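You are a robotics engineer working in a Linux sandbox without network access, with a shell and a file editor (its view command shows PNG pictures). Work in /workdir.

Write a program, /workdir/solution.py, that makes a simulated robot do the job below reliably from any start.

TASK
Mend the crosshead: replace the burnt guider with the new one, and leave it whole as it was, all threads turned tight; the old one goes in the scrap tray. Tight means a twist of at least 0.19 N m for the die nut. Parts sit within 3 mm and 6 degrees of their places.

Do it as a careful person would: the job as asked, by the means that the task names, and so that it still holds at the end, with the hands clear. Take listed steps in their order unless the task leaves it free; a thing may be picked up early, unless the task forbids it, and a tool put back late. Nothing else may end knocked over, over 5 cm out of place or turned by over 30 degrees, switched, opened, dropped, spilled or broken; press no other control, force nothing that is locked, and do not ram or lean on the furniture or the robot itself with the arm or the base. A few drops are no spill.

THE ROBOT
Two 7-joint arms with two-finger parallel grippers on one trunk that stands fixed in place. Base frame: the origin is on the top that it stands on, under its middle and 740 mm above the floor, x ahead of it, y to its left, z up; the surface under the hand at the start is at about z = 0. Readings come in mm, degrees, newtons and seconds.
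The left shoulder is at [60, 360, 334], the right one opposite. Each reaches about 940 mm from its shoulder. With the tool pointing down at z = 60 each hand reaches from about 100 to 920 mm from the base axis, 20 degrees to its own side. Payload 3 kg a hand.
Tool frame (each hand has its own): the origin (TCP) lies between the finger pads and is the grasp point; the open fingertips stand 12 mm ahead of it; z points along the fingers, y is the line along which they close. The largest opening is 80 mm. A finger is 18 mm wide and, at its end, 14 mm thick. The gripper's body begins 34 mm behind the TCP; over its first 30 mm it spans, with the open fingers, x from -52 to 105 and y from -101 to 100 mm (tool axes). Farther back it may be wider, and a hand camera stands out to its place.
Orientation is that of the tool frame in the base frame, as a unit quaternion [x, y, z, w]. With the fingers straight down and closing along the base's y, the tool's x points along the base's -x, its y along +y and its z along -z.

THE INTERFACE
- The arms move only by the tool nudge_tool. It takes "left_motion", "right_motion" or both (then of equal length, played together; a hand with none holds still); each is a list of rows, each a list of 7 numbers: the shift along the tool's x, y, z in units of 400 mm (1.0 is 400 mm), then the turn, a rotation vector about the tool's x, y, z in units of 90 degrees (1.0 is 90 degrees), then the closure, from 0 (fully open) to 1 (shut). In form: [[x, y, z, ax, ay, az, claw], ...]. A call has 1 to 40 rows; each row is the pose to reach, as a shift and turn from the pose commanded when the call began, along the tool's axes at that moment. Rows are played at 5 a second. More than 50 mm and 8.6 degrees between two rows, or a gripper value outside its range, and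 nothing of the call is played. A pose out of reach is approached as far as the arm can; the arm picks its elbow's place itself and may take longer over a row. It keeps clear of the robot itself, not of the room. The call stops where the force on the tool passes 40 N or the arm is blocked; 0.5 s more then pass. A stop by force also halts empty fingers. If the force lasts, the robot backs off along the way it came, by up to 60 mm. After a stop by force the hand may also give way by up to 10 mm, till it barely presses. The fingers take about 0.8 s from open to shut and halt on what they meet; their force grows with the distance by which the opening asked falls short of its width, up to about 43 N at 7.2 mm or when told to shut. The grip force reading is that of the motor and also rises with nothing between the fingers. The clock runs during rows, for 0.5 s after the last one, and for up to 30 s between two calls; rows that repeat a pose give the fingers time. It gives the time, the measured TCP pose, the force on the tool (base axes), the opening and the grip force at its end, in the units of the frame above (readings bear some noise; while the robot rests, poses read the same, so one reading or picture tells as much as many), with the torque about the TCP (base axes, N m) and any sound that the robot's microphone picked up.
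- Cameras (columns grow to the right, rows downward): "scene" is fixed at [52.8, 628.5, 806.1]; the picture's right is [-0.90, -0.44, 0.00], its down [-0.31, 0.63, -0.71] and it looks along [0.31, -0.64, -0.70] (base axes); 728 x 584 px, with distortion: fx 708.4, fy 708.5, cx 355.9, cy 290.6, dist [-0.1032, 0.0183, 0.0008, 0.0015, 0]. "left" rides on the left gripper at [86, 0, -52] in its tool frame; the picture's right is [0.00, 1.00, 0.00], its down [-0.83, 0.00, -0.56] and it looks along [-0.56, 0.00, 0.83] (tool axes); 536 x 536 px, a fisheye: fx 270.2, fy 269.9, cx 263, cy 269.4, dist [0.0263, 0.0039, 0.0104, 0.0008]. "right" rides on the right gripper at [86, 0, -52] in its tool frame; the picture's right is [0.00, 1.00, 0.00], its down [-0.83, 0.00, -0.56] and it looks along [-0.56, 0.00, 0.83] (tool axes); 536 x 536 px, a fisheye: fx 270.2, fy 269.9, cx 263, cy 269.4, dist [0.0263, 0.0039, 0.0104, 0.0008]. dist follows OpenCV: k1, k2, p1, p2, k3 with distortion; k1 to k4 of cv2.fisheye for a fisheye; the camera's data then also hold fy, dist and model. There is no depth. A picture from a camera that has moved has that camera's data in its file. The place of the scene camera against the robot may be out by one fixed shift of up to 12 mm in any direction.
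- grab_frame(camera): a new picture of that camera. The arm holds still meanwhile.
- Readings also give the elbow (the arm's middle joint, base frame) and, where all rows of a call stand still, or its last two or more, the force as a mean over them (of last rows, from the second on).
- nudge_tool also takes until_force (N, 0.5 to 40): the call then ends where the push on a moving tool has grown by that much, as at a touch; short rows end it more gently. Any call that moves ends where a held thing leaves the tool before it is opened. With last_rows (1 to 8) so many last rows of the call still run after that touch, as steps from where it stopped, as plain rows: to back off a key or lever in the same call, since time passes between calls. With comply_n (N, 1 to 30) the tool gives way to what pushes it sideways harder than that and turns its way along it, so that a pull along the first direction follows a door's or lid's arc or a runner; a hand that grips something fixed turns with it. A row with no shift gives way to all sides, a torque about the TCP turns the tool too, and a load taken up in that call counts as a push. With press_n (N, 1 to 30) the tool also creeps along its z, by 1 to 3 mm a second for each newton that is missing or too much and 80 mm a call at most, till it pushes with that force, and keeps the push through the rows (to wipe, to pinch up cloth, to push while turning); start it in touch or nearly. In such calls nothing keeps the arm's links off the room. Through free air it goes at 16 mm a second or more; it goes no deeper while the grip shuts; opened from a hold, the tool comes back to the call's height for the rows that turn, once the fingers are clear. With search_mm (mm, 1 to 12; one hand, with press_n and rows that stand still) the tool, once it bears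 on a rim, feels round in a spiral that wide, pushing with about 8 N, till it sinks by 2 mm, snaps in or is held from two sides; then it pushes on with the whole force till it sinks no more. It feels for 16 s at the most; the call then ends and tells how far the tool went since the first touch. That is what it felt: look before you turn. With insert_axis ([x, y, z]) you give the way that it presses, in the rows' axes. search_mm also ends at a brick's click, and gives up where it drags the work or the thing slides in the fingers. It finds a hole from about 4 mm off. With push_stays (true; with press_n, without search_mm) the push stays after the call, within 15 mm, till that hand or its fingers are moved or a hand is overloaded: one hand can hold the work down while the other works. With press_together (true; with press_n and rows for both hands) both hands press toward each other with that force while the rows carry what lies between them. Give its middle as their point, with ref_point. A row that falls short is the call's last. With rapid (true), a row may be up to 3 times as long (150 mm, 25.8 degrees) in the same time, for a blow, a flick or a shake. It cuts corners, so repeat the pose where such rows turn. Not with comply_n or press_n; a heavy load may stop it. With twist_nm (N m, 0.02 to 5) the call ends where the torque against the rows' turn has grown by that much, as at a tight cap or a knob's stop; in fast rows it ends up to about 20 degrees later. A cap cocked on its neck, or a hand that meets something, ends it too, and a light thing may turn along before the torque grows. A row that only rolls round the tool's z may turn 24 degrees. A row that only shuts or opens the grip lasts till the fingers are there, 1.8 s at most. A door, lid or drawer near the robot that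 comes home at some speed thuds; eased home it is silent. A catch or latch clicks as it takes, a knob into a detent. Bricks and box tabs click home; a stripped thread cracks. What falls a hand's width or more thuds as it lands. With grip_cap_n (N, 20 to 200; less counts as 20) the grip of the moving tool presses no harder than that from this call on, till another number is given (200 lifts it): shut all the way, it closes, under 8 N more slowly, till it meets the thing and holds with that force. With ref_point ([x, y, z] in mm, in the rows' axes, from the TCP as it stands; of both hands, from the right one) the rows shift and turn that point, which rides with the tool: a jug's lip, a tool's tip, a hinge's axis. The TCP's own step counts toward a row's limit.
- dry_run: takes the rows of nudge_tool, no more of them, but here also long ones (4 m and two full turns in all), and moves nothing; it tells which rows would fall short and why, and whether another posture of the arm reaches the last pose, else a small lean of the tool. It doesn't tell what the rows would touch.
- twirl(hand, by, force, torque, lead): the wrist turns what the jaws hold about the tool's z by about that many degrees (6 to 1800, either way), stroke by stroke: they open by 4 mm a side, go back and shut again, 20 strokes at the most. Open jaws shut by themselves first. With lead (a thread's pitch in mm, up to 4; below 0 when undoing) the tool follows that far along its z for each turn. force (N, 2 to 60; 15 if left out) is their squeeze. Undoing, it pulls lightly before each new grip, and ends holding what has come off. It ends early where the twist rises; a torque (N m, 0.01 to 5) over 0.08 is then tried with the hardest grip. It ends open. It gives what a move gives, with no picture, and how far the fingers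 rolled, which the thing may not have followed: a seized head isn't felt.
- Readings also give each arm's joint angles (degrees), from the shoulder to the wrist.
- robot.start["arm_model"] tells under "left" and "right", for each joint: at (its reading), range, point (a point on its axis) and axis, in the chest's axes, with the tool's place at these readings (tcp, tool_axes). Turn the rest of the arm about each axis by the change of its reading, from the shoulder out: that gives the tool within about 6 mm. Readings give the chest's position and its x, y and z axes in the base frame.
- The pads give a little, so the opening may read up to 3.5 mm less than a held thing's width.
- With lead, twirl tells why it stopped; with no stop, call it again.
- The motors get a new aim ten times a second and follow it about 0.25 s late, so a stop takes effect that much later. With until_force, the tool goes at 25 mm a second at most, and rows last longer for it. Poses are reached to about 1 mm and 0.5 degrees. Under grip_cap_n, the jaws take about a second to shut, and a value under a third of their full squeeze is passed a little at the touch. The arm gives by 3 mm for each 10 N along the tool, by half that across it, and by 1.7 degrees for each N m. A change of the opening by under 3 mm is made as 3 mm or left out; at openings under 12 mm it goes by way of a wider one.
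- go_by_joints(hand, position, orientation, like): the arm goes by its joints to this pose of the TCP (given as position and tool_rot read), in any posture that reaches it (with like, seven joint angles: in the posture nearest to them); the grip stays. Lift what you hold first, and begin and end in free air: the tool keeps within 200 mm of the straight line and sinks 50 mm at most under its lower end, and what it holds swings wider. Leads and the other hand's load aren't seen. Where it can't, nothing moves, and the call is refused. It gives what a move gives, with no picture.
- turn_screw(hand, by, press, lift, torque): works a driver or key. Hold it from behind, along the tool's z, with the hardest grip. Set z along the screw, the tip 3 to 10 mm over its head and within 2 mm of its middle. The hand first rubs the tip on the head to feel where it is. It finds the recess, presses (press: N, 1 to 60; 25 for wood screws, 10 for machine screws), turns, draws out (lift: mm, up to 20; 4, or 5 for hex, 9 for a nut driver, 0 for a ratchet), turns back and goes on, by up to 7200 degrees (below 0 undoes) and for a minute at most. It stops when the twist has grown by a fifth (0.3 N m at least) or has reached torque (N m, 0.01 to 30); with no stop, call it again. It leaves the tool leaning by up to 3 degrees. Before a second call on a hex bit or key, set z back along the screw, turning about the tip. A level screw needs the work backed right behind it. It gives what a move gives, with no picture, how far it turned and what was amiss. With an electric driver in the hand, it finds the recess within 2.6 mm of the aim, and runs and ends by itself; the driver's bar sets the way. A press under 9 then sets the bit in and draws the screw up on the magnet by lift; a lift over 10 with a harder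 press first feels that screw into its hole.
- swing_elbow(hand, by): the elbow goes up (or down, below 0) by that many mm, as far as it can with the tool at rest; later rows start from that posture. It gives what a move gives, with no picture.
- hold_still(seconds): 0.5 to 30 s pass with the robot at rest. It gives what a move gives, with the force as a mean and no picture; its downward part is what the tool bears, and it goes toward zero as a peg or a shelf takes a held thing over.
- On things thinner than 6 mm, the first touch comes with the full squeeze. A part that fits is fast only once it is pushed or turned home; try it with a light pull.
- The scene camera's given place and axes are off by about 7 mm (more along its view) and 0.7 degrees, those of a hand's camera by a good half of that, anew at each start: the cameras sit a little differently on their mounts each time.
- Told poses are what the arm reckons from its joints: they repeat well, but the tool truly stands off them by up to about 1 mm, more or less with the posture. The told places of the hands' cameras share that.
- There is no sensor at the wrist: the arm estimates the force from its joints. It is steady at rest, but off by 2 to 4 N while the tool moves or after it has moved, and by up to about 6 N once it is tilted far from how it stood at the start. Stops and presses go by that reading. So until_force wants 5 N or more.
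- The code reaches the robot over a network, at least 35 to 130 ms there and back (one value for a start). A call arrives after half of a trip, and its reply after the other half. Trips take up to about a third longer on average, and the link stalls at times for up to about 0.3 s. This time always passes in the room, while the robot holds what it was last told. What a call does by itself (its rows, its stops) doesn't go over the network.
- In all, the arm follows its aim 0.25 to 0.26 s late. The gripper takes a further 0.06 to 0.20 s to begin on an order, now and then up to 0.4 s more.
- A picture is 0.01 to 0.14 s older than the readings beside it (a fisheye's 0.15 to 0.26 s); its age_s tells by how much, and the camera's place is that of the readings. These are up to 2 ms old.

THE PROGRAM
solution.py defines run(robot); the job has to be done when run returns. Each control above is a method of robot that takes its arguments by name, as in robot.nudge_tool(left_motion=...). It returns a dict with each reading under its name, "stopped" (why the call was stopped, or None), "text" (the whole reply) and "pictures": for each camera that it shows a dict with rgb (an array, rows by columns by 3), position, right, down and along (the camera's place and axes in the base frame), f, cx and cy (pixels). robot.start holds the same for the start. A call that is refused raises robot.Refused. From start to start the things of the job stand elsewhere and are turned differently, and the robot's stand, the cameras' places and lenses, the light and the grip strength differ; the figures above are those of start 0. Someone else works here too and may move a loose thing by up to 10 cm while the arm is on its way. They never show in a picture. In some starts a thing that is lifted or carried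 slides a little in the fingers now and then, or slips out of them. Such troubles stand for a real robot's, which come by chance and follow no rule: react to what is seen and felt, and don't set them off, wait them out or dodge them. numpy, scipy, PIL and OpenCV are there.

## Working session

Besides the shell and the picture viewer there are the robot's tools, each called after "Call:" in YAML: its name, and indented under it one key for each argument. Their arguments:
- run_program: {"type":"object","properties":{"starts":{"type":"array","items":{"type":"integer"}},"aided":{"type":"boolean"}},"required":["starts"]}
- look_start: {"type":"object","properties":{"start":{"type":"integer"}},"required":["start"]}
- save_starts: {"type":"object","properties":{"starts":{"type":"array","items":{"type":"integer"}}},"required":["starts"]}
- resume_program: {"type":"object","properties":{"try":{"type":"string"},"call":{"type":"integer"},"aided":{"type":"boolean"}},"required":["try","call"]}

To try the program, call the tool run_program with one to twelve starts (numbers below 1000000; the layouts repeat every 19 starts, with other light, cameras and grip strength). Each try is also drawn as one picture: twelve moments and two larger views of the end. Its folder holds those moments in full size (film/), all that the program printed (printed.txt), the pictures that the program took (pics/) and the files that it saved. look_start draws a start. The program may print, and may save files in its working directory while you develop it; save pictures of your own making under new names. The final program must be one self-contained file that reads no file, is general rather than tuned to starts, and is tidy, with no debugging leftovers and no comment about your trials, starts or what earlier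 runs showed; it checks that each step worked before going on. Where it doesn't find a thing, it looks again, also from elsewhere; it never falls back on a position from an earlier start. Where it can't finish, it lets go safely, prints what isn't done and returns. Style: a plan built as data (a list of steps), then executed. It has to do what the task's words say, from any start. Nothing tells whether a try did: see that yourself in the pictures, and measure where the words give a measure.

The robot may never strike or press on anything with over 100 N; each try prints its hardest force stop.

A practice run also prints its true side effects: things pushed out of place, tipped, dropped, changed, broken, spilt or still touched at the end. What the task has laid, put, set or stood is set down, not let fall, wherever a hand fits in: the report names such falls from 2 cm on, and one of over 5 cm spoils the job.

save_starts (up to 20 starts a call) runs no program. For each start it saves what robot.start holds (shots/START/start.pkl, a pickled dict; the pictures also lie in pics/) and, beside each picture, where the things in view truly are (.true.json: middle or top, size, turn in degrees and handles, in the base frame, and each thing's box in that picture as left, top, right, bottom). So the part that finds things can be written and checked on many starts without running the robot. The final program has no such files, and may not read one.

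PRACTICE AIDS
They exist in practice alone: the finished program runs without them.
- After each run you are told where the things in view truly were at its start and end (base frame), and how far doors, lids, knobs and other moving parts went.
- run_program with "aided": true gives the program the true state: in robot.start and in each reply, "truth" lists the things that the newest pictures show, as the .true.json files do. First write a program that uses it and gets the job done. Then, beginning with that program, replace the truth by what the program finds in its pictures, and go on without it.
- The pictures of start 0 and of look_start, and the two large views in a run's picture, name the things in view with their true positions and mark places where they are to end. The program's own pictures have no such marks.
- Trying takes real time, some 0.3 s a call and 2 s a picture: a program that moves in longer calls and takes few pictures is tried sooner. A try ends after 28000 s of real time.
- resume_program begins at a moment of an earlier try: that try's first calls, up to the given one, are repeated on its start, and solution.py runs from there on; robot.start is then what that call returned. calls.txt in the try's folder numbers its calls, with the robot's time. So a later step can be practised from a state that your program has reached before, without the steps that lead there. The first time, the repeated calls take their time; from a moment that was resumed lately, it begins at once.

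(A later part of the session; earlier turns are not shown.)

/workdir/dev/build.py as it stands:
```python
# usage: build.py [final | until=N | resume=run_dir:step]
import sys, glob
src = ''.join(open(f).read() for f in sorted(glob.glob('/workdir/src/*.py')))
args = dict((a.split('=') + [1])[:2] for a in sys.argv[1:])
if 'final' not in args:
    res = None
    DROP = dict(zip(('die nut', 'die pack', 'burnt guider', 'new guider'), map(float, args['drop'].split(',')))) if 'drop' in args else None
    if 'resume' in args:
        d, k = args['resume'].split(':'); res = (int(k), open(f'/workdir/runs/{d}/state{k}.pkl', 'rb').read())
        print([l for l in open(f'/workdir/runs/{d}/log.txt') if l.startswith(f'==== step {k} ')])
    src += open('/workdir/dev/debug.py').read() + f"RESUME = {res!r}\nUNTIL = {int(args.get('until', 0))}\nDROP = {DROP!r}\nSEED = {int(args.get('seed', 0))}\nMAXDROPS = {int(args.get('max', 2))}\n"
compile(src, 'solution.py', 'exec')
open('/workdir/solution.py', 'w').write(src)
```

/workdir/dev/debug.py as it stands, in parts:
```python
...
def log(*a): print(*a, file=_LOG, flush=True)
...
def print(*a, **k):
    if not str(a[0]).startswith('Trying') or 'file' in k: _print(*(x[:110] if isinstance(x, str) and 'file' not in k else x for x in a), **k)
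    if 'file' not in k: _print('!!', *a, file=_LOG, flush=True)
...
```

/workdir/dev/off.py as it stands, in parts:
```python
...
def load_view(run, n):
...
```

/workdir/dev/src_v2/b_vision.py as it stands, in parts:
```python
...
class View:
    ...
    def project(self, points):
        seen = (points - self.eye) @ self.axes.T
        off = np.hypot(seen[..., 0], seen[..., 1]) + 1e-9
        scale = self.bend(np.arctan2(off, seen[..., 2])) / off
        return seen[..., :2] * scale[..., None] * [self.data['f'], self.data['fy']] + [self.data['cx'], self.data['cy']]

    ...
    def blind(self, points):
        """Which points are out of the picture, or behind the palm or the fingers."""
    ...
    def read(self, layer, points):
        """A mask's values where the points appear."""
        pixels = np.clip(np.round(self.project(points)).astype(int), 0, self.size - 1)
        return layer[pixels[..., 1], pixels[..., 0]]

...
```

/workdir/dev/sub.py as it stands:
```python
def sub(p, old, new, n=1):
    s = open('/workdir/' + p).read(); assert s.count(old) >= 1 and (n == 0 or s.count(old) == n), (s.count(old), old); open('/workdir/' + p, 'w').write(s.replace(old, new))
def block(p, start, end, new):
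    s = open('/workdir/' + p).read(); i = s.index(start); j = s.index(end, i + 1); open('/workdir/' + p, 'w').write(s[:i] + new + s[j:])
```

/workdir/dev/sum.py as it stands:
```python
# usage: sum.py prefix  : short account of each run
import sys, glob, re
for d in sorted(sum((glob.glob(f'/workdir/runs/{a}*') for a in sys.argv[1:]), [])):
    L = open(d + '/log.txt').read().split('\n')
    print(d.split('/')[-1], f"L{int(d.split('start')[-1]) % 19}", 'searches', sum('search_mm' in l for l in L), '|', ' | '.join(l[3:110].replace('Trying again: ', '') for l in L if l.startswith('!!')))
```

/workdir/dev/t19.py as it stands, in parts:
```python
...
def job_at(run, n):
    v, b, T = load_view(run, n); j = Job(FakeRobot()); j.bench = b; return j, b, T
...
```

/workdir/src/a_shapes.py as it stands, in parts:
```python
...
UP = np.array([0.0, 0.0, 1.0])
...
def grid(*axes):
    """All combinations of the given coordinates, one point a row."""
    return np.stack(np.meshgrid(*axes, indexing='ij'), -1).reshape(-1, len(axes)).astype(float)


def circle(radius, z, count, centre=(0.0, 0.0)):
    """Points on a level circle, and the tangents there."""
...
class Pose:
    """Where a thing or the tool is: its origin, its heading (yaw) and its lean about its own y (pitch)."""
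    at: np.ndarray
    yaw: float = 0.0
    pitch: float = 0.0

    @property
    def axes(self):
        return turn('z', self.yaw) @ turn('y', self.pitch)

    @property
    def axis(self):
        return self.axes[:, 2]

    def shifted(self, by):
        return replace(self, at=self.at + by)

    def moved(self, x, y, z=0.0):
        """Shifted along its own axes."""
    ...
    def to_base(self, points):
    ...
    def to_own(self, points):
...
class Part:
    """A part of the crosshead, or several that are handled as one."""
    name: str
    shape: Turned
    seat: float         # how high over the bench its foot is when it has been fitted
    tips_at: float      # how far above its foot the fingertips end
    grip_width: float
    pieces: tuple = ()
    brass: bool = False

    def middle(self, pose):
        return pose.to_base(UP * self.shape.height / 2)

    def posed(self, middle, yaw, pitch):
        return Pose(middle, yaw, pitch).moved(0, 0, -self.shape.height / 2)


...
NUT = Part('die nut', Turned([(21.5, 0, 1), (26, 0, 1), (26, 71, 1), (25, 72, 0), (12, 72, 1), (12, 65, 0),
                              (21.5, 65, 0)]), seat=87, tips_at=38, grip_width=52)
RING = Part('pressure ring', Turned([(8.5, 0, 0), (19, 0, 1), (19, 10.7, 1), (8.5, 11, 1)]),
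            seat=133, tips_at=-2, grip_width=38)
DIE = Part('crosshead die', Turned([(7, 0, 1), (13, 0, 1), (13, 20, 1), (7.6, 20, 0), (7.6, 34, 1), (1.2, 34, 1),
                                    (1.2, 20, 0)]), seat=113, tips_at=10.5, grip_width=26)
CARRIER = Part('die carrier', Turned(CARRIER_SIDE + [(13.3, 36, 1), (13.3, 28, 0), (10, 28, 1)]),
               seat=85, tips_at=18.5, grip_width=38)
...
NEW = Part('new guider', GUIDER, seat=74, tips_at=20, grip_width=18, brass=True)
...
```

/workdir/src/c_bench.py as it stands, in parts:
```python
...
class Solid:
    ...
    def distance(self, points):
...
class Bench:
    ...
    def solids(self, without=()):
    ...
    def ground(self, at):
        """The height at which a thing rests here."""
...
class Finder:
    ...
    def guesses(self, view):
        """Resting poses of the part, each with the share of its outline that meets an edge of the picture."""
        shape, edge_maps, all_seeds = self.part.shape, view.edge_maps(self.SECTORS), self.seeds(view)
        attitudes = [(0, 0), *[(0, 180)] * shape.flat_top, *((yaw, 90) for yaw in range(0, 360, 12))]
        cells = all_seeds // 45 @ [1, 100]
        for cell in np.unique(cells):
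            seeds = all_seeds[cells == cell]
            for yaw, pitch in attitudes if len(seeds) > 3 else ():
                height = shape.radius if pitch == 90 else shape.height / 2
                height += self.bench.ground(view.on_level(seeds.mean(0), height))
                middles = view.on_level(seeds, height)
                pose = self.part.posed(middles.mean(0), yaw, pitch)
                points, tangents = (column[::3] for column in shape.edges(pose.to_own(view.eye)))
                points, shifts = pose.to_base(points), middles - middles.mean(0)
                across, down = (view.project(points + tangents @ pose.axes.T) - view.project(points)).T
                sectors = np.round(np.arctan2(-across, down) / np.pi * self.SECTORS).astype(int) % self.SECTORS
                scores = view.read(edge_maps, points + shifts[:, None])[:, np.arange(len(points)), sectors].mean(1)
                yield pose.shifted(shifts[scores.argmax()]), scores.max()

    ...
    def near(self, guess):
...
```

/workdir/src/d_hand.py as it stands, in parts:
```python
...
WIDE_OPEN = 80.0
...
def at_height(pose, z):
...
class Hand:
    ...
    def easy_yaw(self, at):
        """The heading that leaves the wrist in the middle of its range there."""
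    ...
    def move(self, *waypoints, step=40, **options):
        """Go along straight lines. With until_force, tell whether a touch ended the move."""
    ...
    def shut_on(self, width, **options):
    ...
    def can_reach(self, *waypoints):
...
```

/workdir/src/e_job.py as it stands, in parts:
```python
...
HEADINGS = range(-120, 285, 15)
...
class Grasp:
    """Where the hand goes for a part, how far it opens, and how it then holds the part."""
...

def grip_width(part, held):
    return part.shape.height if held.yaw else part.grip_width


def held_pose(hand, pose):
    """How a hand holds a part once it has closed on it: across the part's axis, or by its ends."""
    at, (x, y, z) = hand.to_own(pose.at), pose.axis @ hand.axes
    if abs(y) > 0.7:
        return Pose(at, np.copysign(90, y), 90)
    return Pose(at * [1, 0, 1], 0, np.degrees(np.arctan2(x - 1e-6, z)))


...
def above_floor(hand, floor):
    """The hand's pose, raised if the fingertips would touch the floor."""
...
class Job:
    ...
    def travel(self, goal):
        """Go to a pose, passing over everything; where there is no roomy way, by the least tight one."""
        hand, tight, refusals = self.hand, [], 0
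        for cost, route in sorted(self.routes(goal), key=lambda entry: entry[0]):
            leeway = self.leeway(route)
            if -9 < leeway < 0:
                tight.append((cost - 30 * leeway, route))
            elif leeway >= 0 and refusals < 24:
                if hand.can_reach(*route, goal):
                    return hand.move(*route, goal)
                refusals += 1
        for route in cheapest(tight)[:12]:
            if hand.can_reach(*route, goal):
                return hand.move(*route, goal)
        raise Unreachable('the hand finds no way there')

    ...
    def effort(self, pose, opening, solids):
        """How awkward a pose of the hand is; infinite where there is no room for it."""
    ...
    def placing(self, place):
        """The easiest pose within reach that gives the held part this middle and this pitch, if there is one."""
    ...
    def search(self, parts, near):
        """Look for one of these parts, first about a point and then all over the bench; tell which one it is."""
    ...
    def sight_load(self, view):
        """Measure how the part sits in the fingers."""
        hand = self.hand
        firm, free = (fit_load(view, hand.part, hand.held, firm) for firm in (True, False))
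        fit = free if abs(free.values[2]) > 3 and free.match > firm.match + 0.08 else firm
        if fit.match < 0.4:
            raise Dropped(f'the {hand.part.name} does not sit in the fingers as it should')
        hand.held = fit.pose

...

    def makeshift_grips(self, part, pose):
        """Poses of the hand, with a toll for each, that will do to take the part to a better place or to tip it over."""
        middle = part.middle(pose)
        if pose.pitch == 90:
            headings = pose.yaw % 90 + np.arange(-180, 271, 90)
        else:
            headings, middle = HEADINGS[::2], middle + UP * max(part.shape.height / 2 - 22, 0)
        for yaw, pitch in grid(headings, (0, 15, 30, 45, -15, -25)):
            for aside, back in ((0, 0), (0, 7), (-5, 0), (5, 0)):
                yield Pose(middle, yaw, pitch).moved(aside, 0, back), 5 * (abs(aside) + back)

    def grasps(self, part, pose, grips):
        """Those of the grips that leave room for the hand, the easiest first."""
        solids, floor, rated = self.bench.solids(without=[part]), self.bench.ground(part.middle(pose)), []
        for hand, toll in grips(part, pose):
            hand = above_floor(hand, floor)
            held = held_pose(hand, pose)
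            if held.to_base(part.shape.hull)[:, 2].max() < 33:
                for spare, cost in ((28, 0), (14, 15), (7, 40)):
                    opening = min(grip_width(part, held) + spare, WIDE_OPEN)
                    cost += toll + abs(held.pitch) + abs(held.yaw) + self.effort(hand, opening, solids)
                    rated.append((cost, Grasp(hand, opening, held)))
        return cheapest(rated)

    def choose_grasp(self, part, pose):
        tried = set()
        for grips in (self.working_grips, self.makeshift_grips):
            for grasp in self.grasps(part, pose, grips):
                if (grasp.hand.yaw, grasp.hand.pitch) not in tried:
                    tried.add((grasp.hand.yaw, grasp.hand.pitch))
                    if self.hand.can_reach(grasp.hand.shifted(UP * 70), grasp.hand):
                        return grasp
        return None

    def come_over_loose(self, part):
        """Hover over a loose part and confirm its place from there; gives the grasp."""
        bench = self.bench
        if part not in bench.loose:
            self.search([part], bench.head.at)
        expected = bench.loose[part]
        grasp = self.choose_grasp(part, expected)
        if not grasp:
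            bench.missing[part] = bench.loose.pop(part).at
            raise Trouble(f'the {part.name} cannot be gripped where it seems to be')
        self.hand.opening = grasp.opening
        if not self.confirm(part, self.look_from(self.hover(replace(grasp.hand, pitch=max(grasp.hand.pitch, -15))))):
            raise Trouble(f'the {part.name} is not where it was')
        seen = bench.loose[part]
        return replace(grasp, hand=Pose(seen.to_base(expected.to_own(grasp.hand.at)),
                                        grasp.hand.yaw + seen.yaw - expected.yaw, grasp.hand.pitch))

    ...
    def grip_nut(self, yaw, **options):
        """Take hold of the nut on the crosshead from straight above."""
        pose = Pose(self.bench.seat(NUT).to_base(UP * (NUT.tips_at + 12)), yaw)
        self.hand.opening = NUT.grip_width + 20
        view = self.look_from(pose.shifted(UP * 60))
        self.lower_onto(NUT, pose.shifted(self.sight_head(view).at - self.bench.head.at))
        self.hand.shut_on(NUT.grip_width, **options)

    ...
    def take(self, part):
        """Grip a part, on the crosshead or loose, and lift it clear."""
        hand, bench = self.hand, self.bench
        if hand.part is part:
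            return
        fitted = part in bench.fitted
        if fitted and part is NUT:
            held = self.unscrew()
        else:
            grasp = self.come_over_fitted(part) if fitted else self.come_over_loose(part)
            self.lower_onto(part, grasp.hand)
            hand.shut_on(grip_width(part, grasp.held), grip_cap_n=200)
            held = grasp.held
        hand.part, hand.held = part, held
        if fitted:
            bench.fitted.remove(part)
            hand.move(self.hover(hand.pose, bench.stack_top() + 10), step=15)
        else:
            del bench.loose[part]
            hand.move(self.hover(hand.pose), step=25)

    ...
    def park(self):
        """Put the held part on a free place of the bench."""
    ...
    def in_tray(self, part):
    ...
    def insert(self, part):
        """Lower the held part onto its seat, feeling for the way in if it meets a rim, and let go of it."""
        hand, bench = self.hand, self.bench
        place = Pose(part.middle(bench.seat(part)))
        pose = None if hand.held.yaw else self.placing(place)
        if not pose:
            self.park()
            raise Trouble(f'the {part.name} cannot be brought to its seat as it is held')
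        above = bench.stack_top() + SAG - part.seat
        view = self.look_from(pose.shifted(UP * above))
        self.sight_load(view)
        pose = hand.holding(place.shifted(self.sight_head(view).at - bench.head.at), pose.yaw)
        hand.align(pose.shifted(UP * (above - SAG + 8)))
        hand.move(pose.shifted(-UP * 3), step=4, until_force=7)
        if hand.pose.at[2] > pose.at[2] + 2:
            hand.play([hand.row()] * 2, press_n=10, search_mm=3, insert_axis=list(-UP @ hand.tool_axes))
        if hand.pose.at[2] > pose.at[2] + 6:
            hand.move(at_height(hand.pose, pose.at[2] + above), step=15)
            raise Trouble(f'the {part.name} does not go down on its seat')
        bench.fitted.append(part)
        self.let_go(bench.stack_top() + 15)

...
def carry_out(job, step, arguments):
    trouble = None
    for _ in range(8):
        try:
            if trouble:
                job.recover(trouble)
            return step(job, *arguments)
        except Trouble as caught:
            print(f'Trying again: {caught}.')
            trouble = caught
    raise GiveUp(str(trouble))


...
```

```bash
cd /workdir; sed -n 140,150p runs/023_start109/log.txt | cut -c1-330; grep -h "left the tool" runs/0[12]*/log.txt | grep -v FORCED | cut -c1-60,170-330 | head -8; cat dev/t19.py; ls runs/023_start109 | head -30
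```

```text
    placing  P([360.  20.  13.] y0 p90.0) -> P([360.   20.   16.2] y105 p-25.0)
  #79 r t438.9 n9  p[339.3, 17.5, 97.8] y105 p-24.8 F[1.3, 0.0, -0.3] Mz0.38 w0.0 f20.6 q7 -115.2 stopped in row 6 (right hand): the held thing left the tool; the commanded pose is now the measured one 
      T crosshead die [253, 42, 13] y-16 t92
!! Trying again: the crosshead die has slipped from the fingers.
>> recover  the crosshead die has slipped from the fingers
>> unload 
  #80 r t440.3 n4  p[339.3, 17.5, 97.8] y105 p-24.8 F[1.1, 0.0, -0.3] Mz0.35 w0.0 f20.8 q7 -115.2  
      T crosshead die [253, 43, 13] y-18 t90
  #81 r t441.5 n1  p[339.3, 17.5, 97.8] y105 p-24.8 F[1.1, 0.1, -0.4] Mz0.33 w14.0 f0.0 q7 -115.2  
  #82 r t442.5 n2  p[339.3, 17.5, 97.8] y105 p-24.8 F[1.0, 0.0, -0.5] Mz0.33 w14.0 f0.1 q7 -115.2  
>> retrieve  crosshead die
  #54 r t99.9 n9  p[205.2, 149.4, 211.8] y120 p-0.1 F[-0.4, nded pose is now the measured one 
  #89 r t160.2 n5  p[202.0, 115.2, 102.4] y75 p-15.4 F[-1.0,anded pose is now the measured one 
  #82 r t139.5 n15  p[328.5, -81.6, 154.8] y66 p-0.3 F[0.2, ded pose is now the measured one ['heard: thud']
  #96 r t166.8 n5  p[301.4, 36.9, 112.8] y90 p-0.1 F[-1.5, 2d pose is now the measured one ['head pan, tilt: [4.5, 62.9]']
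  #50 r t104.9 n22  p[376.6, 185.1, 235.0] y123 p0.1 F[-1.4,anded pose is now the measured one ['heard: thud']
  #47 r t96.8 n5  p[255.9, 199.1, 206.0] y-134 p-0.2 F[0.4, nded pose is now the measured one 
  #66 r t128.5 n17  p[357.2, 40.6, 185.3] y92 p-0.3 F[0.7, 1ed pose is now the measured one ['heard: thud']
  #152 r t213.6 n12  p[254.9, 1.4, 218.2] y105 p0.1 F[0.4, 0ed pose is now the measured one 
from off import *
class FakeRobot:
    start = {'right_position': [300, 0, 200], 'right_tool_rot': [0, 1, 0, 0], 'right_joint angles': [0] * 7, 'right_grip_width': 40}
def job_at(run, n):
    v, b, T = load_view(run, n); j = Job(FakeRobot()); j.bench = b; return j, b, T
if __name__ == '__main__':
    j, b, T = job_at('021_start106', 12)
    print({p.name: q.at for p, q in b.loose.items()}, b.leaflet)
    pose = b.loose[NEW]; solids = b.solids(without=[NEW])
    for g in j.grasps(NEW, pose)[:8]: print(g)
    for yaw in (90, 270, -90):
      for pitch in (0, 25, -25, 35, -35):
        hand = above_floor(Pose(pose.moved(0, 0, 30).at, yaw, pitch), 0)
        print(yaw, pitch, round(j.hand.easy_yaw(hand.at)), [(i, round(s.distance(hand.to_base(fingers(32))).min()), round(s.distance(j.hand.housing(hand)).min())) for i, s in enumerate(solids) if min(s.distance(hand.to_base(fingers(32))).min(), s.distance(j.hand.housing(hand)).min()) < 5], round(j.hand.housing(hand)[:, 2].min()))
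calls.txt
film
film.png
fit04.jpg
fit10.jpg
fit11.jpg
log.txt
pics
printed.txt
solution.py
state8.pkl
state9.pkl
view01.pkl
view02.pkl
view03.pkl
view04.pkl
view05.pkl
view06.pkl
view07.pkl
view08.pkl
view09.pkl
view10.pkl
view11.pkl
view12.pkl
view13.pkl
view14.pkl
view15.pkl
view16.pkl
view17.pkl
view18.pkl
```

```bash
cd /workdir; python - <<'E'
import glob,re
for f in sorted(glob.glob('runs/0*/log.txt')):
    L=open(f).read().split('\n')
    for i,l in enumerate(L):
        if 'left the tool' in l and not any('FORCED' in x for x in L[max(0,i-3):i+1]):
            step=[x for x in L[:i] if x.startswith('====')]
            T=[x.strip()[:150] for x in L[i+1:i+6] if x.strip().startswith('T ')]
            print(f.split('/')[1], step[-1][5:45] if step else '', '|', re.search(r'p\[[^\]]*\]',l).group(0), '|', ' >> '.join(T[-2:]))
E
ls runs | wc -l
```

```text
013_start39 step 3 take off the die nut (after call  | p[205.2, 149.4, 211.8] | 
017_start74 step 7 fit the new guider (after call 82 | p[202.0, 115.2, 102.4] | T new guider [203, 114, 25] y-6 t0
020_start84 step 6 put the burnt guider in the scrap | p[328.5, -81.6, 154.8] | T burnt guider [322, -38, 25] y-113 t0
021_start100 step 7 fit the new guider (after call 88 | p[301.4, 36.9, 112.8] | T new guider [277, 32, 9] y-83 t90
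021_start101 step 2 unscrew the die nut and set it as | p[376.6, 185.1, 235.0] | T die nut [454, 262, 36] y-13 t180
021_start107 step 2 unscrew the die nut and set it as | p[255.9, 199.1, 206.0] | T die nut [255, 200, 123] y13 t0
021_start109 step 3 take off the pressure ring (after | p[357.2, 40.6, 185.3] | T die carrier [293, 90, 31] y-85 t90; crosshead die [215, 23, 13] y-176 t109; pressure ring [488, 49, 20] y-133 t79 >> T crosshead die [152, -4, 13] y18 t90; pressure ring [501, 55, 19] y11 t90
021_start110 step 11 put on the die nut (after call 1 | p[254.9, 1.4, 218.2] | T die nut [255, 0, 123] y-102 t0
023_start109 step 9 fit the die (after call 68, t 424 | p[339.3, 17.5, 97.8] | T crosshead die [253, 42, 13] y-16 t92
94
```

```bash
cd /workdir; cat dev/off.py; cat dev/vw.py; cat dev/sub.py; grep -n "pressure ring" runs/0*/log.txt | grep -o "^[^:]*\|pressure ring \[[^]]*\] y-\?[0-9]* t[0-9]*" | paste - - | grep "t180\|t17[0-9]" | awk '{print $1,$4,$5,$6,$8}' | sort -u | head
```

```text
import sys, pickle, time, glob, os
src = ''.join(open(f).read() for f in sorted(glob.glob('/workdir/src/*.py')))
open('/workdir/dev/built.py', 'w').write(src)
sys.path.insert(0, '/workdir/dev')
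from built import *
np.set_printoptions(suppress=True, linewidth=200, precision=2)
def hand_pose(rep, h='right'):
    M = Rotation.from_quat(rep[h + '_tool_rot']).as_matrix() @ np.diag([-1., 1, -1])
    return Pose(np.array(rep[h + '_position']), np.degrees(np.arctan2(-M[0, 1], M[1, 1])), np.degrees(np.arctan2(-M[2, 0], M[2, 2])))
def views_of(s, mount=np.zeros(6)):
    out, T = pickle.load(open(f'/workdir/data/{s}.pkl', 'rb'))
    return [View(p, hand_pose(r), r['right_grip_width'], mount) for _, p, r in out], T
def paint(v):
    m = v.data['rgb'].copy() // 2
    for k, c in (('mat', (0, 70, 0)), ('blue', (0, 0, 255)), ('red', (255, 0, 0)), ('white', (255, 255, 255)), ('brass', (255, 255, 0))): m[v.colours[k]] = c
    px = grid(np.arange(536), np.arange(536))[:, ::-1].reshape(536, 536, 2)
    b = v.blind(v.on_level(px, 0)); m[b] = m[b] // 2 + np.uint8([80, 0, 80])
    return m[:, :, ::-1]
NAMES = {p.name: p for p in (NUT, RING, DIE, CARRIER, CORE, PACK, BURNT, NEW)}
def load_view(run, n):
    d = pickle.load(open(f'/workdir/runs/{run}/view{n:02d}.pkl', 'rb')); s = d['state']
    U = lambda p: p and Pose(*p); b = Bench()
    b.head, b.tray, b.holder, b.leaflet = (U(s[k]) for k in ('head', 'tray', 'holder', 'leaflet'))
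    b.fitted = [NAMES[n] for n in s['fitted']]; b.loose = {NAMES[n]: U(p) for n, p in s['loose'].items()}; b.nut_tight = s['tight']
    v = View(d['pic'], Pose(*d['hand']), d['opening'], d['mount'])
    v.load = [Solid.of(NAMES[s['part']], v.hand.carrying(U(s['held'])))] if s['part'] else []
    v.part, v.held = NAMES.get(s['part']), U(s['held'])
    return v, b, d['truth']
def draw(v, shape, pose, im=None, c=(0,255,255)):
    im = v.data['rgb'][:, :, ::-1].copy() if im is None else im
    k = im.shape[0] / 536
    P, _ = shape.edges(pose.to_own(v.eye)); P = pose.to_base(P); P = P[~v.blind(P)]
    for u in v.project(P): cv2.circle(im, tuple(np.round(((u + .5) * k - .5) * 4).astype(int)), 3, c, -1, cv2.LINE_AA, 2)
    return im
# usage: vw.py run n1 n2 ... : montage of the program's pictures
import sys, pickle, cv2, numpy as np
ims = [pickle.load(open(f'/workdir/runs/{sys.argv[1]}/view{int(n):02d}.pkl', 'rb'))['pic']['rgb'][:, :, ::-1] for n in sys.argv[2:]]
while len(ims) % 2 and len(ims) > 1: ims.append(ims[0] * 0)
cv2.imwrite('/tmp/m.png', np.vstack([np.hstack(ims[i:i + 2]) for i in range(0, len(ims), 2)]))
def sub(p, old, new, n=1):
    s = open('/workdir/' + p).read(); assert s.count(old) >= 1 and (n == 0 or s.count(old) == n), (s.count(old), old); open('/workdir/' + p, 'w').write(s.replace(old, new))
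def block(p, start, end, new):
    s = open('/workdir/' + p).read(); i = s.index(start); j = s.index(end, i + 1); open('/workdir/' + p, 'w').write(s[:i] + new + s[j:])
pressure -100, 6] y-50 runs/020_start94/log.txt
pressure -16, 6] y-157 runs/020_start81/log.txt
```

```bash
cd /workdir; ls runs/023_start109/pics | head -5; python - <<'E'
import sys; sys.path.insert(0,'dev')
import os; os.chdir('dev')
from off import *
ims=[]
for n in range(1,41):
    v,b,T=load_view('023_start109',n)
    c=np.array([501.,55,19]); 
    if v.blind(c[None])[0]: continue
    d=np.linalg.norm(v.eye-c); u=v.project(c).astype(int)
    im=np.pad(v.data['rgb'],((60,60),(60,60),(0,0)))[u[1]+20:u[1]+100,u[0]+20:u[0]+100]
    ims.append((d,n,cv2.resize(im,None,fx=3,fy=3,interpolation=cv2.INTER_CUBIC)))
ims.sort(key=lambda e:e[0]); print([(round(e[0]),e[1]) for e in ims[:8]])
cv2.imwrite('/tmp/m.png',np.vstack([np.hstack([e[2] for e in ims[k:k+4]]) for k in (0,4)])[:,:,::-1])
E
```

```text
170_right.json
170_right.png
175_right.json
175_right.png
183_right.json
[(225, 9), (269, 11), (269, 8), (277, 16), (278, 7), (284, 15), (331, 5), (333, 28)]
```

View /tmp/m.png

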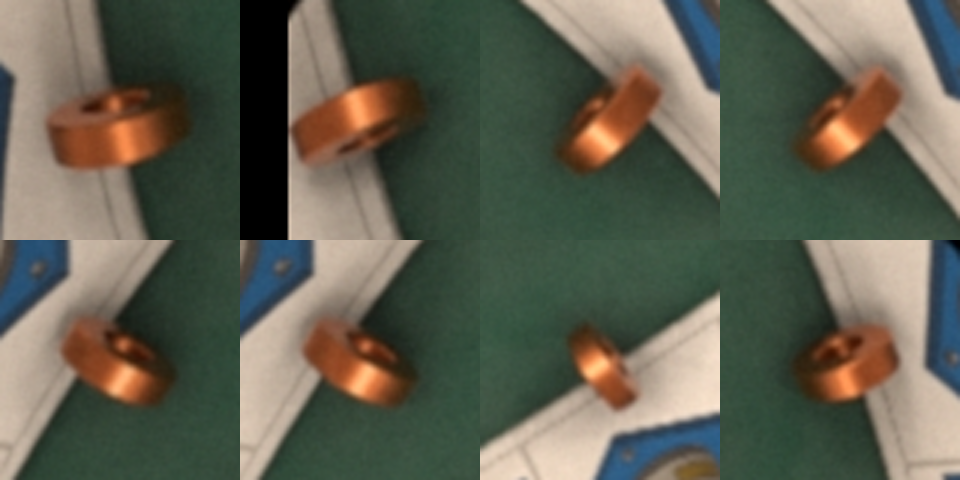

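```bash
cd /workdir; grep -n "pressure ring \[" runs/020_start81/log.txt | grep -o "pressure ring \[[^]]*\] y-\?[0-9]* t[0-9]*" | tail -8; grep "^!!" runs/020_start81/log.txt | cut -c1-150; echo; grep -n "pressure ring \[" runs/020_start94/log.txt | grep -o "pressure ring \[[^]]*\] y-\?[0-9]* t[0-9]*" | tail -5; grep "^!!" runs/020_start94/log.txt | cut -c1-150; python dev/sum.py 020 | cut -c1-250
```

```text
pressure ring [305, 150, 139] y-90 t0
pressure ring [305, 150, 187] y-90 t1
pressure ring [521, -100, 134] y-120 t0
pressure ring [520, -102, 81] y-120 t1
pressure ring [520, -102, 54] y-120 t0
pressure ring [518, -102, 134] y-120 t1
pressure ring [452, -16, 6] y-157 t180
!! FORCED DROP new guider row 7 of 10
!! Trying again: the new guider has slipped from the fingers.
!! FORCED DROP die pack row 8 of 11
!! Trying again: the die pack has slipped from the fingers.
!! Trying again: the die carrier cannot be gripped where it seems to be.
!! Trying again: the die carrier cannot be gripped where it seems to be.
!! Trying again: the die carrier cannot be gripped where it seems to be.
!! Trying again: the die carrier cannot be gripped where it seems to be.
!! Trying again: the die carrier cannot be gripped where it seems to be.
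!! Trying again: the die carrier cannot be gripped where it seems to be.
!! Trying again: the die carrier cannot be gripped where it seems to be.
!! Stopped: the die carrier cannot be gripped where it seems to be. Not done: fit the die carrier; fit the die; fit the pressure ring; put on the die 
!! cpu 154 calls 256 pics 55

pressure ring [305, 100, 139] y-90 t0
pressure ring [305, 100, 187] y-90 t0
pressure ring [618, -100, 6] y-50 t180
!! FORCED DROP die pack row 8 of 11
!! Trying again: the die pack has slipped from the fingers.
!! FORCED DROP burnt guider row 2 of 5
!! Trying again: the burnt guider has slipped from the fingers.
!! While stopping: there is no place for the burnt guider.
!! Stopped: there is no place for the burnt guider. Not done: put the burnt guider in the scrap tray; fit the new guider; fit the die carrier; fit the
!! cpu 91 calls 145 pics 27
020_start78 L2 searches 2 | The crosshead is mended. | cpu 23 calls 191 pics 23
020_start79 L3 searches 0 | the scrap tray is not where it was. | the scrap tray is not where it was. | The crosshead is mended. | cpu 23 calls 217 pics 25
020_start80 L4 searches 0 | FORCED DROP new guider row 21 of 24 | the new guider has slipped from the fingers. | Stopped: the new guider is nowhere to be seen. Not done: fit the new guider; fit the die carrier; fit the d | cpu 63 calls 145 pics 24
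020_start81 L5 searches 0 | FORCED DROP new guider row 7 of 10 | the new guider has slipped from the fingers. | FORCED DROP die pack row 8 of 11 | the die pack has slipped from the fingers. | the die carrier cannot be gripped where it seems to be. | 
020_start82 L6 searches 0 | FORCED DROP burnt guider row 2 of 5 | the burnt guider has slipped from the fingers. | the burnt guider cannot be gripped where it seems to be. | the burnt guider cannot be gripped where it seems to be. | the burnt guider 
020_start84 L8 searches 1 | the burnt guider has slipped from the fingers. | The crosshead is mended. | cpu 34 calls 218 pics 28
020_start85 L9 searches 2 | FORCED DROP new guider row 5 of 8 | the new guider has slipped from the fingers. | the new guider cannot be gripped where it seems to be. | the hand met something on its way down to the new guider. | the new guider cannot 
020_start86 L10 searches 0 | FORCED DROP burnt guider row 10 of 13 | the burnt guider has slipped from the fingers. | The crosshead is mended. | cpu 32 calls 205 pics 25
020_start89 L13 searches 0 | FORCED DROP die pack row 8 of 11 | the die pack has slipped from the fingers. | FORCED DROP burnt guider row 4 of 7 | the burnt guider has slipped from the fingers. | the burnt guider cannot be gripped where it seems to b
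020_start90 L14 searches 1 | FORCED DROP die pack row 12 of 15 | the die pack has slipped from the fingers. | FORCED DROP die pack row 4 of 7 | the die pack has slipped from the fingers. | FORCED DROP die pack row 0 of 3 | the die pack has slipped fr
020_start94 L18 searches 0 | FORCED DROP die pack row 8 of 11 | the die pack has slipped from the fingers. | FORCED DROP burnt guider row 2 of 5 | the burnt guider has slipped from the fingers. | While stopping: there is no place for the burnt guider
020_start96 L1 searches 2 | FORCED DROP die nut row 19 of 22 | the die nut has slipped from the fingers. | FORCED DROP die nut row 20 of 23 | the die nut has slipped from the fingers. | the die nut cannot be gripped where it seems to be. | the die nu
```

```bash
cd /workdir/dev; python - <<'E'
from sub import *
# either way up
sub('src/a_shapes.py', """    brass: bool = False

    def middle""", """    brass: bool = False
    reversible: bool = False

    def middle""")
sub('src/a_shapes.py', "seat=133, tips_at=-2, grip_width=38)", "seat=133, tips_at=-2, grip_width=38, reversible=True)")
sub('src/c_bench.py', """        attitudes = [(0, 0), *[(0, 180)] * shape.flat_top, *((yaw, 90) for yaw in range(0, 360, 12))]
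""", """        inverted = [(0, 180)] if shape.flat_top and not self.part.reversible else []
        attitudes = [(0, 0), *inverted, *((yaw, 90) for yaw in range(0, 360, 12))]
""")
sub('src/e_job.py', """        fit = free if abs(free.values[2]) > 3 and free.match > firm.match + 0.08 else firm
""", """        fit = free if firm.match < 0.4 or (abs(free.values[2]) > 3 and free.match > firm.match + 0.08) else firm
""")
E
cat > t20.py <<'E'
# Monte Carlo: how often has a fallen part no grasp?
from t19 import *
import sys
rng = np.random.default_rng(1)
runs = sorted(os.path.basename(d) for d in glob.glob('/workdir/runs/021_*'))
def sample(j, b, part, zone):
    for _ in range(200):
        if zone == 'head': a, r = rng.uniform(0, 2 * np.pi), rng.uniform(50, 150); at = b.head.at + [r * np.cos(a), r * np.sin(a), 0]
        elif zone == 'tray': at = b.tray.to_base([rng.uniform(-55, 55), rng.uniform(-45, 45), 0])
        elif zone == 'leaflet': at = b.leaflet.to_base([-rng.uniform(5, 40), rng.uniform(-200, 200), 0])
        if zone == 'leaflet' and np.linalg.norm(at[:2] - j.hand.shoulder) > 800: continue
        g = b.ground(at); pose = part.posed(at + UP * (g + part.shape.radius + 0.3), rng.uniform(0, 360), 90)
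        P = pose.to_base(part.shape.hull)
        if min(s.distance(P).min() for s in b.solids(without=[part])) > -0.1: return pose
def has(j, part, pose):
    for k, grips in enumerate((j.working_grips, j.makeshift_grips)):
        if j.grasps(part, pose, grips): return k
    return 2
for part in (NEW, DIE, CARRIER, RING, NUT):
    for zone in ('head', 'tray', 'leaflet'):
        res = [0, 0, 0]
        for run in runs[::2]:
            j, b, T = job_at(run, 8); b.loose = {}; b.fitted = [NEW]
            if not b.tray: continue
            for _ in range(int(sys.argv[1])):
                pose = sample(j, b, part, zone)
                if pose: res[has(j, part, pose)] += 1
        print(part.name, zone, 'working/makeshift/none', res, flush=True)
E
time python t20.py 5
```

```text
new guider head working/makeshift/none [7, 11, 12]
new guider tray working/makeshift/none [7, 14, 9]
new guider leaflet working/makeshift/none [5, 11, 14]
crosshead die head working/makeshift/none [6, 13, 11]
crosshead die tray working/makeshift/none [12, 11, 7]
crosshead die leaflet working/makeshift/none [7, 11, 12]
die carrier head working/makeshift/none [3, 17, 10]
die carrier tray working/makeshift/none [9, 15, 6]
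die carrier leaflet working/makeshift/none [5, 17, 8]
pressure ring head working/makeshift/none [5, 14, 11]
pressure ring tray working/makeshift/none [10, 16, 4]
pressure ring leaflet working/makeshift/none [5, 14, 11]
die nut head working/makeshift/none [9, 17, 4]
die nut tray working/makeshift/none [12, 13, 5]
die nut leaflet working/makeshift/none [6, 11, 13]
real	2m43.885s
user	2m43.159s
sys	0m0.864s
```

```bash
cd /workdir/dev; cat > t21.py <<'E'
# Monte Carlo: which extra grips help?
from t19 import *
import sys
src = open('t20.py').read().split('def has')[0]; exec(src)
def feasible(j, part, pose, skews, pitches, offs):
    solids = j.bench.solids(without=[part]); middle = part.middle(pose); floor = j.bench.ground(middle)
    solids = [s for s in solids if s.distance(middle[None])[0] < 260]
    dense = pose.to_base(np.vstack([circle(np.interp(z, *prof(part)), z, 16)[0] for z in np.linspace(0, part.shape.height, 15)]))
    for skew in skews:
        for yaw in pose.yaw % 180 + skew + np.arange(-360, 361, 180):
            if abs(yaw - j.hand.easy_yaw(middle)) > 150: continue
            for pitch in pitches:
                for aside, back in offs:
                    hand = above_floor(Pose(middle, yaw, pitch).moved(aside, 0, back), floor)
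                    own = hand.to_own(dense); near = own[abs(own[:, 0]) < 11]
                    if not len(near) or own[:, 2].max() > 33: continue
                    opening = 2 * abs(near[:, 1]).max() + 6
                    if opening <= 80 and j.effort(hand, opening, solids) < np.inf: return True
    return False
def prof(part):
    c = part.shape.corners; zs = np.unique(c[:, 1]); return zs, [c[c[:, 1] == z, 0].max() for z in zs]
P0, O0 = (0, 15, 30, 45, -15, -25), ((0, 0), (0, 7), (-5, 0), (5, 0))
tests = [((0, 90), P0, O0), ((15, -15), P0, O0), ((30, -30), P0, O0), ((45, -45), P0, O0), ((60, -60, 75, -75), P0, O0), (range(0, 180, 15), (55, 65, -35, -45), O0), (range(0, 180, 15), P0, ((-12, 0), (12, 0)))]
for part in (NEW, DIE, CARRIER, RING, NUT):
    for zone in ('head', 'tray', 'leaflet'):
        res = [0] * (len(tests) + 1); bad = []
        for run in runs[::2]:
            j, b, T = job_at(run, 8); b.loose = {}; b.fitted = [NEW]
            if not b.tray: continue
            for _ in range(int(sys.argv[1])):
                pose = sample(j, b, part, zone)
                if pose:
                    k = next((k for k, t in enumerate(tests) if feasible(j, part, pose, *t)), -1); res[k] += 1
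                    if k < 0: bad.append(np.round(getattr(b, zone).to_own(part.middle(pose))[:2]).astype(int).tolist())
        print(part.name, zone, res, bad, flush=True)
E
time python t21.py 5
```

```text
new guider head [17, 1, 1, 0, 1, 0, 2, 8] [[77, -25], [123, 22], [-19, 97], [119, -29], [-11, 65], [21, 54], [76, 3], [74, -2]]
new guider tray [20, 2, 3, 2, 1, 0, 1, 1] [[38, -10]]
new guider leaflet [16, 4, 3, 0, 2, 0, 4, 1] [[-12, 15]]
crosshead die head [19, 0, 2, 0, 0, 0, 2, 7] [[80, -27], [61, 27], [0, 90], [67, 23], [106, 41], [53, 24], [0, 60]]
crosshead die tray [18, 2, 2, 2, 1, 0, 4, 1] [[-24, 19]]
crosshead die leaflet [17, 4, 1, 1, 2, 0, 0, 5] [[-11, -76], [-12, 25], [-8, -75], [-31, -56], [-18, -69]]
die carrier head [21, 2, 0, 1, 3, 0, 0, 3] [[122, -14], [69, -22], [-72, 78]]
die carrier tray [16, 4, 0, 2, 4, 0, 2, 2] [[-20, 21], [33, -15]]
die carrier leaflet [22, 0, 2, 1, 1, 0, 0, 4] [[-33, -45], [-16, -61], [-19, -116], [-5, -11]]
pressure ring head [16, 3, 0, 2, 2, 0, 3, 4] [[103, 106], [67, -19], [101, -10], [31, -129]]
pressure ring tray [18, 5, 2, 0, 2, 0, 0, 3] [[-30, -35], [39, -17], [22, -27]]
pressure ring leaflet [20, 3, 0, 0, 1, 0, 1, 5] [[-7, -107], [-20, -118], [-6, -7], [-15, -108], [-10, -51]]
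die nut head [26, 1, 0, 0, 0, 0, 0, 3] [[120, -89], [132, 50], [51, 62]]
die nut tray [22, 1, 4, 0, 0, 0, 0, 3] [[15, 12], [17, 6], [-14, -9]]
die nut leaflet [14, 5, 2, 0, 0, 1, 0, 8] [[-6, 109], [-15, -11], [-34, -101], [-36, -57], [-9, 83], [-38, 0], [-6, -74], [-10, 147]]
real	2m0.073s
user	1m59.393s
sys	0m0.788s
```

```bash
cd /workdir/dev; cp -r ../src src_v3; python - <<'E'
from sub import *
import re
# a part's width is that of its shape
s = open('/workdir/src/a_shapes.py').read()
s = re.sub(r", grip_width=\d+", "", s).replace("    grip_width: float\n", "")
s = s.replace("""    def middle(self, pose):""", """    @property
    def width(self):
        return 2 * self.shape.radius

    def middle(self, pose):""")
open('/workdir/src/a_shapes.py', 'w').write(s)
sub('src/e_job.py', 'NUT.grip_width', 'NUT.width', 0)
block('src/e_job.py', 'def grip_width(part, held):', 'def held_pose', '')
sub('src/e_job.py', "hand.shut_on(grip_width(part, grasp.held), grip_cap_n=200)", "hand.shut_on(part.shape.height if grasp.held.yaw else part.width, grip_cap_n=200)")
sub('src/e_job.py', "    if abs(y) > 0.7:", "    if abs(y) > 0.75:")
block('src/e_job.py', '    def makeshift_grips(', '    def come_over_loose', '''    def makeshift_grips(self, part, pose):
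        """Poses of the hand, with a toll for each, that will do to take the part to a better place or to tip it over.

        A lying part that is gripped askew turns into line as the fingers close.
        """
        lies = pose.pitch == 90
        middle = part.middle(pose) + UP * (0 if lies else max(part.shape.height / 2 - 22, 0))
        for yaw, pitch in grid(pose.yaw % 15 + np.array(HEADINGS), (0, 15, 30, 45, -15, -25)):
            skew = abs((yaw - pose.yaw + 45) % 90 - 45) if lies else 0
            for aside, back in ((0, 0), (0, 7), (-5, 0), (5, 0), (-11, 0), (11, 0)):
                if abs(aside) < part.shape.height / 3:
                    yield Pose(middle, yaw, pitch).moved(aside, 0, back), 5 * (abs(aside) + back + skew)

    def grasps(self, part, pose, grips):
        """The grips that leave room for the hand, each with its cost."""
        middle, hull = part.middle(pose), pose.to_base(part.shape.hull)
        solids = [solid for solid in self.bench.solids(without=[part]) if solid.distance(middle) < 350]
        for hand, toll in grips(part, pose):
            hand = above_floor(hand, self.bench.ground(middle))
            own, held = hand.to_own(hull), held_pose(hand, pose)
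            span = 2 * abs(own[:, 1]).max()
            for spare, cost in ((7, 40), (14, 15), (28, 0)) if span < WIDE_OPEN - 6 and own[:, 2].max() < 33 else ():
                opening = min(span + spare, WIDE_OPEN)
                effort = self.effort(hand, opening, solids)
                if effort == np.inf:
                    break
                yield cost + toll + effort + abs(held.pitch) + abs(held.yaw), Grasp(hand, opening, held)

    def choose_grasp(self, part, pose):
        """The easiest grasp within reach, if there is one."""
        poses, tried = [pose], set()
        if part.reversible and pose.pitch == 90:
            poses.append(part.posed(part.middle(pose), pose.yaw + 180, 90))
        for grips in (self.working_grips, self.makeshift_grips):
            for grasp in cheapest(entry for one in poses for entry in self.grasps(part, one, grips)):
                if (grasp.hand.yaw, grasp.hand.pitch) not in tried:
                    tried.add((grasp.hand.yaw, grasp.hand.pitch))
                    if self.hand.can_reach(grasp.hand.shifted(UP * 70), grasp.hand):
                        return grasp
        return None

    def make_room(self, part):
        """Move another loose part if that lets the hand get at this one; gives the grasp."""
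        bench = self.bench
        for other in [other for other in bench.loose if other is not part]:
            pose = bench.loose.pop(other)
            helps = self.choose_grasp(part, bench.loose[part])
            bench.loose[other] = pose
            if helps and not self.in_tray(other) and self.choose_grasp(other, pose):
                self.take(other)
                self.park()
                return self.choose_grasp(part, bench.loose[part])
        return None

''')
sub('src/e_job.py', """        grasp = self.choose_grasp(part, expected)
        if not grasp:
            bench.missing""", """        grasp = self.choose_grasp(part, expected) or self.make_room(part)
        if not grasp:
            bench.missing""")
sub('src/e_job.py', """        if hand.part is part:
            return
        fitted""", """        if hand.part is part:
            return
        if hand.part:
            self.park()
        fitted""")
sub('src/e_job.py', """            hand.move(at_height(hand.pose, pose.at[2] + above), step=15)
            raise""", """            hand.move(at_height(hand.pose, pose.at[2] + above), step=15)
            self.park()
            raise""")
sub('src/e_job.py', "    for _ in range(8):\n        try:\n            if trouble", "    for _ in range(12):\n        try:\n            if trouble")
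# calmer carrying
sub('src/e_job.py', "        hand, tight, refusals = self.hand, [], 0\n", "        hand, tight, refusals = self.hand, [], 0\n        step = 25 if hand.part else 40\n")
sub('src/e_job.py', "return hand.move(*route, goal)", "return hand.move(*route, goal, step=step)", 0)
E
sed -i 's/if j.grasps(part, pose, grips): return k/if any(True for _ in j.grasps(part, pose, grips)): return k/' t20.py
grep -n "grip_width" ../src/*.py | grep -v "sensed('grip_width')"; time python t20.py 3; cd ..; python dev/build.py resume=021_start109:8
```

```text
new guider head working/makeshift/none [3, 11, 4]
new guider tray working/makeshift/none [4, 12, 2]
new guider leaflet working/makeshift/none [2, 13, 3]
crosshead die head working/makeshift/none [5, 9, 4]
crosshead die tray working/makeshift/none [3, 15, 0]
crosshead die leaflet working/makeshift/none [2, 14, 2]
die carrier head working/makeshift/none [6, 11, 1]
die carrier tray working/makeshift/none [2, 15, 1]
die carrier leaflet working/makeshift/none [4, 11, 3]
pressure ring head working/makeshift/none [3, 10, 5]
pressure ring tray working/makeshift/none [3, 13, 2]
pressure ring leaflet working/makeshift/none [2, 14, 2]
die nut head working/makeshift/none [5, 13, 0]
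die nut tray working/makeshift/none [8, 10, 0]
die nut leaflet working/makeshift/none [3, 8, 7]
['==== step 8 fit the die carrier (after call 141, t 289.6)\n']
real	1m14.442s
user	1m13.729s
sys	0m0.842s
```

Call:
resume_program:
  try: "021_start109"
  call: 141
  aided: true

```text
start 109: the program ran to its end; ended at 547 s after 154 calls; force stops 0; side effects: none; picture: runs/024_start109/film.png
truly, at the start (base frame, mm): new guider middle [427.0, 66.0, 25.0], turned -155.0 degrees; crosshead die middle [305.0, 150.0, 130.0], turned -90.0 degrees; pressure ring middle [305.0, 150.0, 139.0], turned -90.0 degrees; die nut middle [305.0, 150.0, 115.0], turned -90.0 degrees; scrap top [364.0, -118.0, 4.0], turned -60.0 degrees; leaflet middle [605.0, 119.0, 133.0], turned -82.0 degrees
truly, at the end (base frame, mm): new guider middle [305.0, 150.0, 99.0], turned -140.0 degrees; die carrier middle [305.0, 150.0, 103.0], turned -63.0 degrees; crosshead die middle [125.0, -8.0, 13.0], turned -172.0 degrees; pressure ring middle [501.0, 55.0, 19.0], turned 11.0 degrees; die nut middle [160.0, 59.0, 36.0], turned -56.0 degrees; burnt guider middle [363.0, -119.0, 29.0], turned -135.0 degrees; scrap top [364.0, -118.0, 4.0], turned -60.0 degrees; scrap tray middle [364.0, -118.0, 18.0], turned -60.0 degrees; leaflet middle [605.0, 119.0, 133.0], turned -82.0 degrees
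Stopped: the hand finds no way there. Not done: fit the die; fit the pressure ring; put on the die nut; tighte
cpu 84 calls 154 pics 20
```

```bash
cd /workdir; cat > dev/l.sh <<'E'
#!/bin/bash
# usage: l.sh RUN [from-pattern] [lines] : the log without the noise
f=/workdir/runs/$1/log.txt
awk -v p="${2:-}" 'p=="" || $0~p {s=1} s' $f | grep -v "^       fit\|placing.*None\|find_slab\|picture [0-9]" | if [ -n "$V" ]; then cat; else grep -v "^  #"; fi | cut -c1-${W:-190} | head -${3:-70}
E
chmod +x dev/l.sh; dev/l.sh 024_start109 "" 75
```

```text
      T new guider [305, 150, 99] y-140 t0; die carrier [293, 90, 31] y-85 t90; crosshead die [152, -4, 13] y18 t90; pressure ring [501, 55, 19] y11 t90; die nut [160, 59, 36] y-56 t0; leafl
==== step 8 fit the die carrier (after call 0, t 289.7)
>> take  die carrier
    choose_grasp  die carrier P([310.3  92.3  30.5] y185 p90.0) -> G(P([292.7  87.8  36.8] y95 p-25.0) o64.00000000000016 held P([  0. -18.  -7.] y90 p90.0))
    near die carrier P([310.6  93.2  30.5] y185 p90.0) 0.70
      T die carrier [293, 89, 101] y-85 t90
>> insert  die carrier
>> park 
    placing  P([ 480. -220.   19.] y0 p90.0) -> P([ 480. -220.   26.] y60 p0.0)
      T die carrier [185, -33, 19] y-87 t89; crosshead die [139, -6, 13] y-172 t90
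!! Trying again: the die carrier has slipped from the fingers.
>> recover  the die carrier has slipped from the fingers
>> unload 
      T die carrier [190, -112, 19] y93 t90; crosshead die [125, -8, 13] y-172 t90
>> retrieve  die carrier
>> search   [326.1  34.  135.1]
      T burnt guider [363, -119, 29] y-135 t0
    anywhere die carrier -> P([ 166.7 -114.2   19. ] y4 p90.0) 0.65
>> take  die carrier
    choose_grasp  die carrier P([ 166.7 -114.2   19. ] y4 p90.0) -> G(P([ 198.4 -112.1   19. ] y4 p25.0) o66.0 held P([-28.8   0.  -13.4] y0 p65.0))
    near die carrier P([ 167.8 -113.8   19. ] y5 p90.0) 0.43
!! Trying again: the die carrier has slipped from the fingers.
>> recover  the die carrier has slipped from the fingers
>> unload 
>> retrieve  die carrier
>> search   [ 199.3 -111.4  100.1]
    anywhere die carrier -> P([ 207.9 -111.    19. ] y186 p90.0) 0.67
>> take  die carrier
    choose_grasp  die carrier P([ 207.9 -111.    19. ] y186 p90.0) -> G(P([ 190. -113.   19.] y186 p0.0) o66.0 held P([-18.   0.   0.] y0 p90.0))
   dry runs short: 15
    near die carrier P([ 207.7 -110.6   19. ] y186 p90.0) 0.72
      T die carrier [190, -112, 100] y95 t89
>> insert  die carrier
>> park 
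    placing  P([ 480. -220.   19.] y0 p90.0) -> P([ 480. -220.   19.] y105 p0.0)
      T die carrier [481, -221, 100] y14 t90
    is_bare   [ 480. -220.   19.] -> True
      T die carrier [480, -221, 43] y15 t90
      T die carrier [481, -220, 19] y14 t90
!! Trying again: the die carrier cannot be brought to its seat as it is held.
>> recover  the die carrier cannot be brought to its seat as it is held
>> take  die carrier
    choose_grasp  die carrier P([ 485.  -237.2   19. ] y105 p90.0) -> G(P([ 476.9 -206.5   19. ] y105 p25.0) o66.00000000000006 held P([-28.8  -0.  -13.4] y0 p65.0))
    near die carrier P([ 484.8 -237.    19. ] y104 p90.0) 0.63
      T die carrier [481, -221, 100] y13 t89
>> insert  die carrier
    placing  P([305.4 150.1 103. ] y0 p0.0) -> P([305.4 150.1 116.7] y90 p-65.0)
      T die carrier [306, 151, 160] y-64 t1
    fit_load  die carrier P([-28.8  -0.  -13.4] y0 p65.0) True -> Fit([-0.8 -0.1 -0.  -0.7] m0.54)
    fit_load  die carrier P([-28.8  -0.  -13.4] y0 p65.0) False -> Fit([ 0.2 -0.4 -1.2 -0.2] m0.57)
    sight_head   -> P([305.4 150.1   0. ] y-0 p0.0)
      T die carrier [305, 151, 150] y-63 t0
      T die carrier [305, 150, 107] y-63 t1
      T die carrier [304, 150, 103] y-63 t1
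    sight_head   -> P([305.8 150.5   0. ] y-0 p0.0)
    height_on_head  die carrier  -> 0.23
==== step 9 fit the die (after call 102, t 455.5)
>> take  crosshead die
    choose_grasp  crosshead die P([157.5 -19.   13. ] y109 p90.0) -> G(P([151.9  -2.9  16.2] y109 p-25.0) o54.00000000000004 held P([-16.8   0.    4.3] y0 p115.0))
    near crosshead die P([153.7 -18.9  13. ] y105 p90.0) 0.01
!! Trying again: the crosshead die is not where it was.
>> recover  the crosshead die is not where it was
>> retrieve  crosshead die
>> search   [157.5 -19.   13. ]
    anywhere crosshead die -> P([127.1 -24.1  13. ] y97 p90.0) 0.52
>> take  crosshead die
    choose_grasp  crosshead die P([127.1 -24.1  13. ] y97 p90.0) -> G(P([125.   -7.2  16.2] y112 p-25.0) o61.91391901700148 held P([-16.2   0.    4.1] y0 p115.0))
!! Trying again: the hand finds no way there.
>> recover  the hand finds no way there
>> take  crosshead die
    choose_grasp  crosshead die P([127.1 -24.1  13. ] y97 p90.0) -> G(P([125.   -7.2  16.2] y112 p-25.0) o61.91391901700148 held P([-16.2   0.    4.1] y0 p115.0))
!! Trying again: the hand finds no way there.
>> recover  the hand finds no way there
>> take  crosshead die
    choose_grasp  crosshead die P([127.1 -24.1  13. ] y97 p90.0) -> G(P([125.   -7.2  16.2] y112 p-25.0) o61.91391901700148 held P([-16.2   0.    4.1] y0 p115.0))
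```

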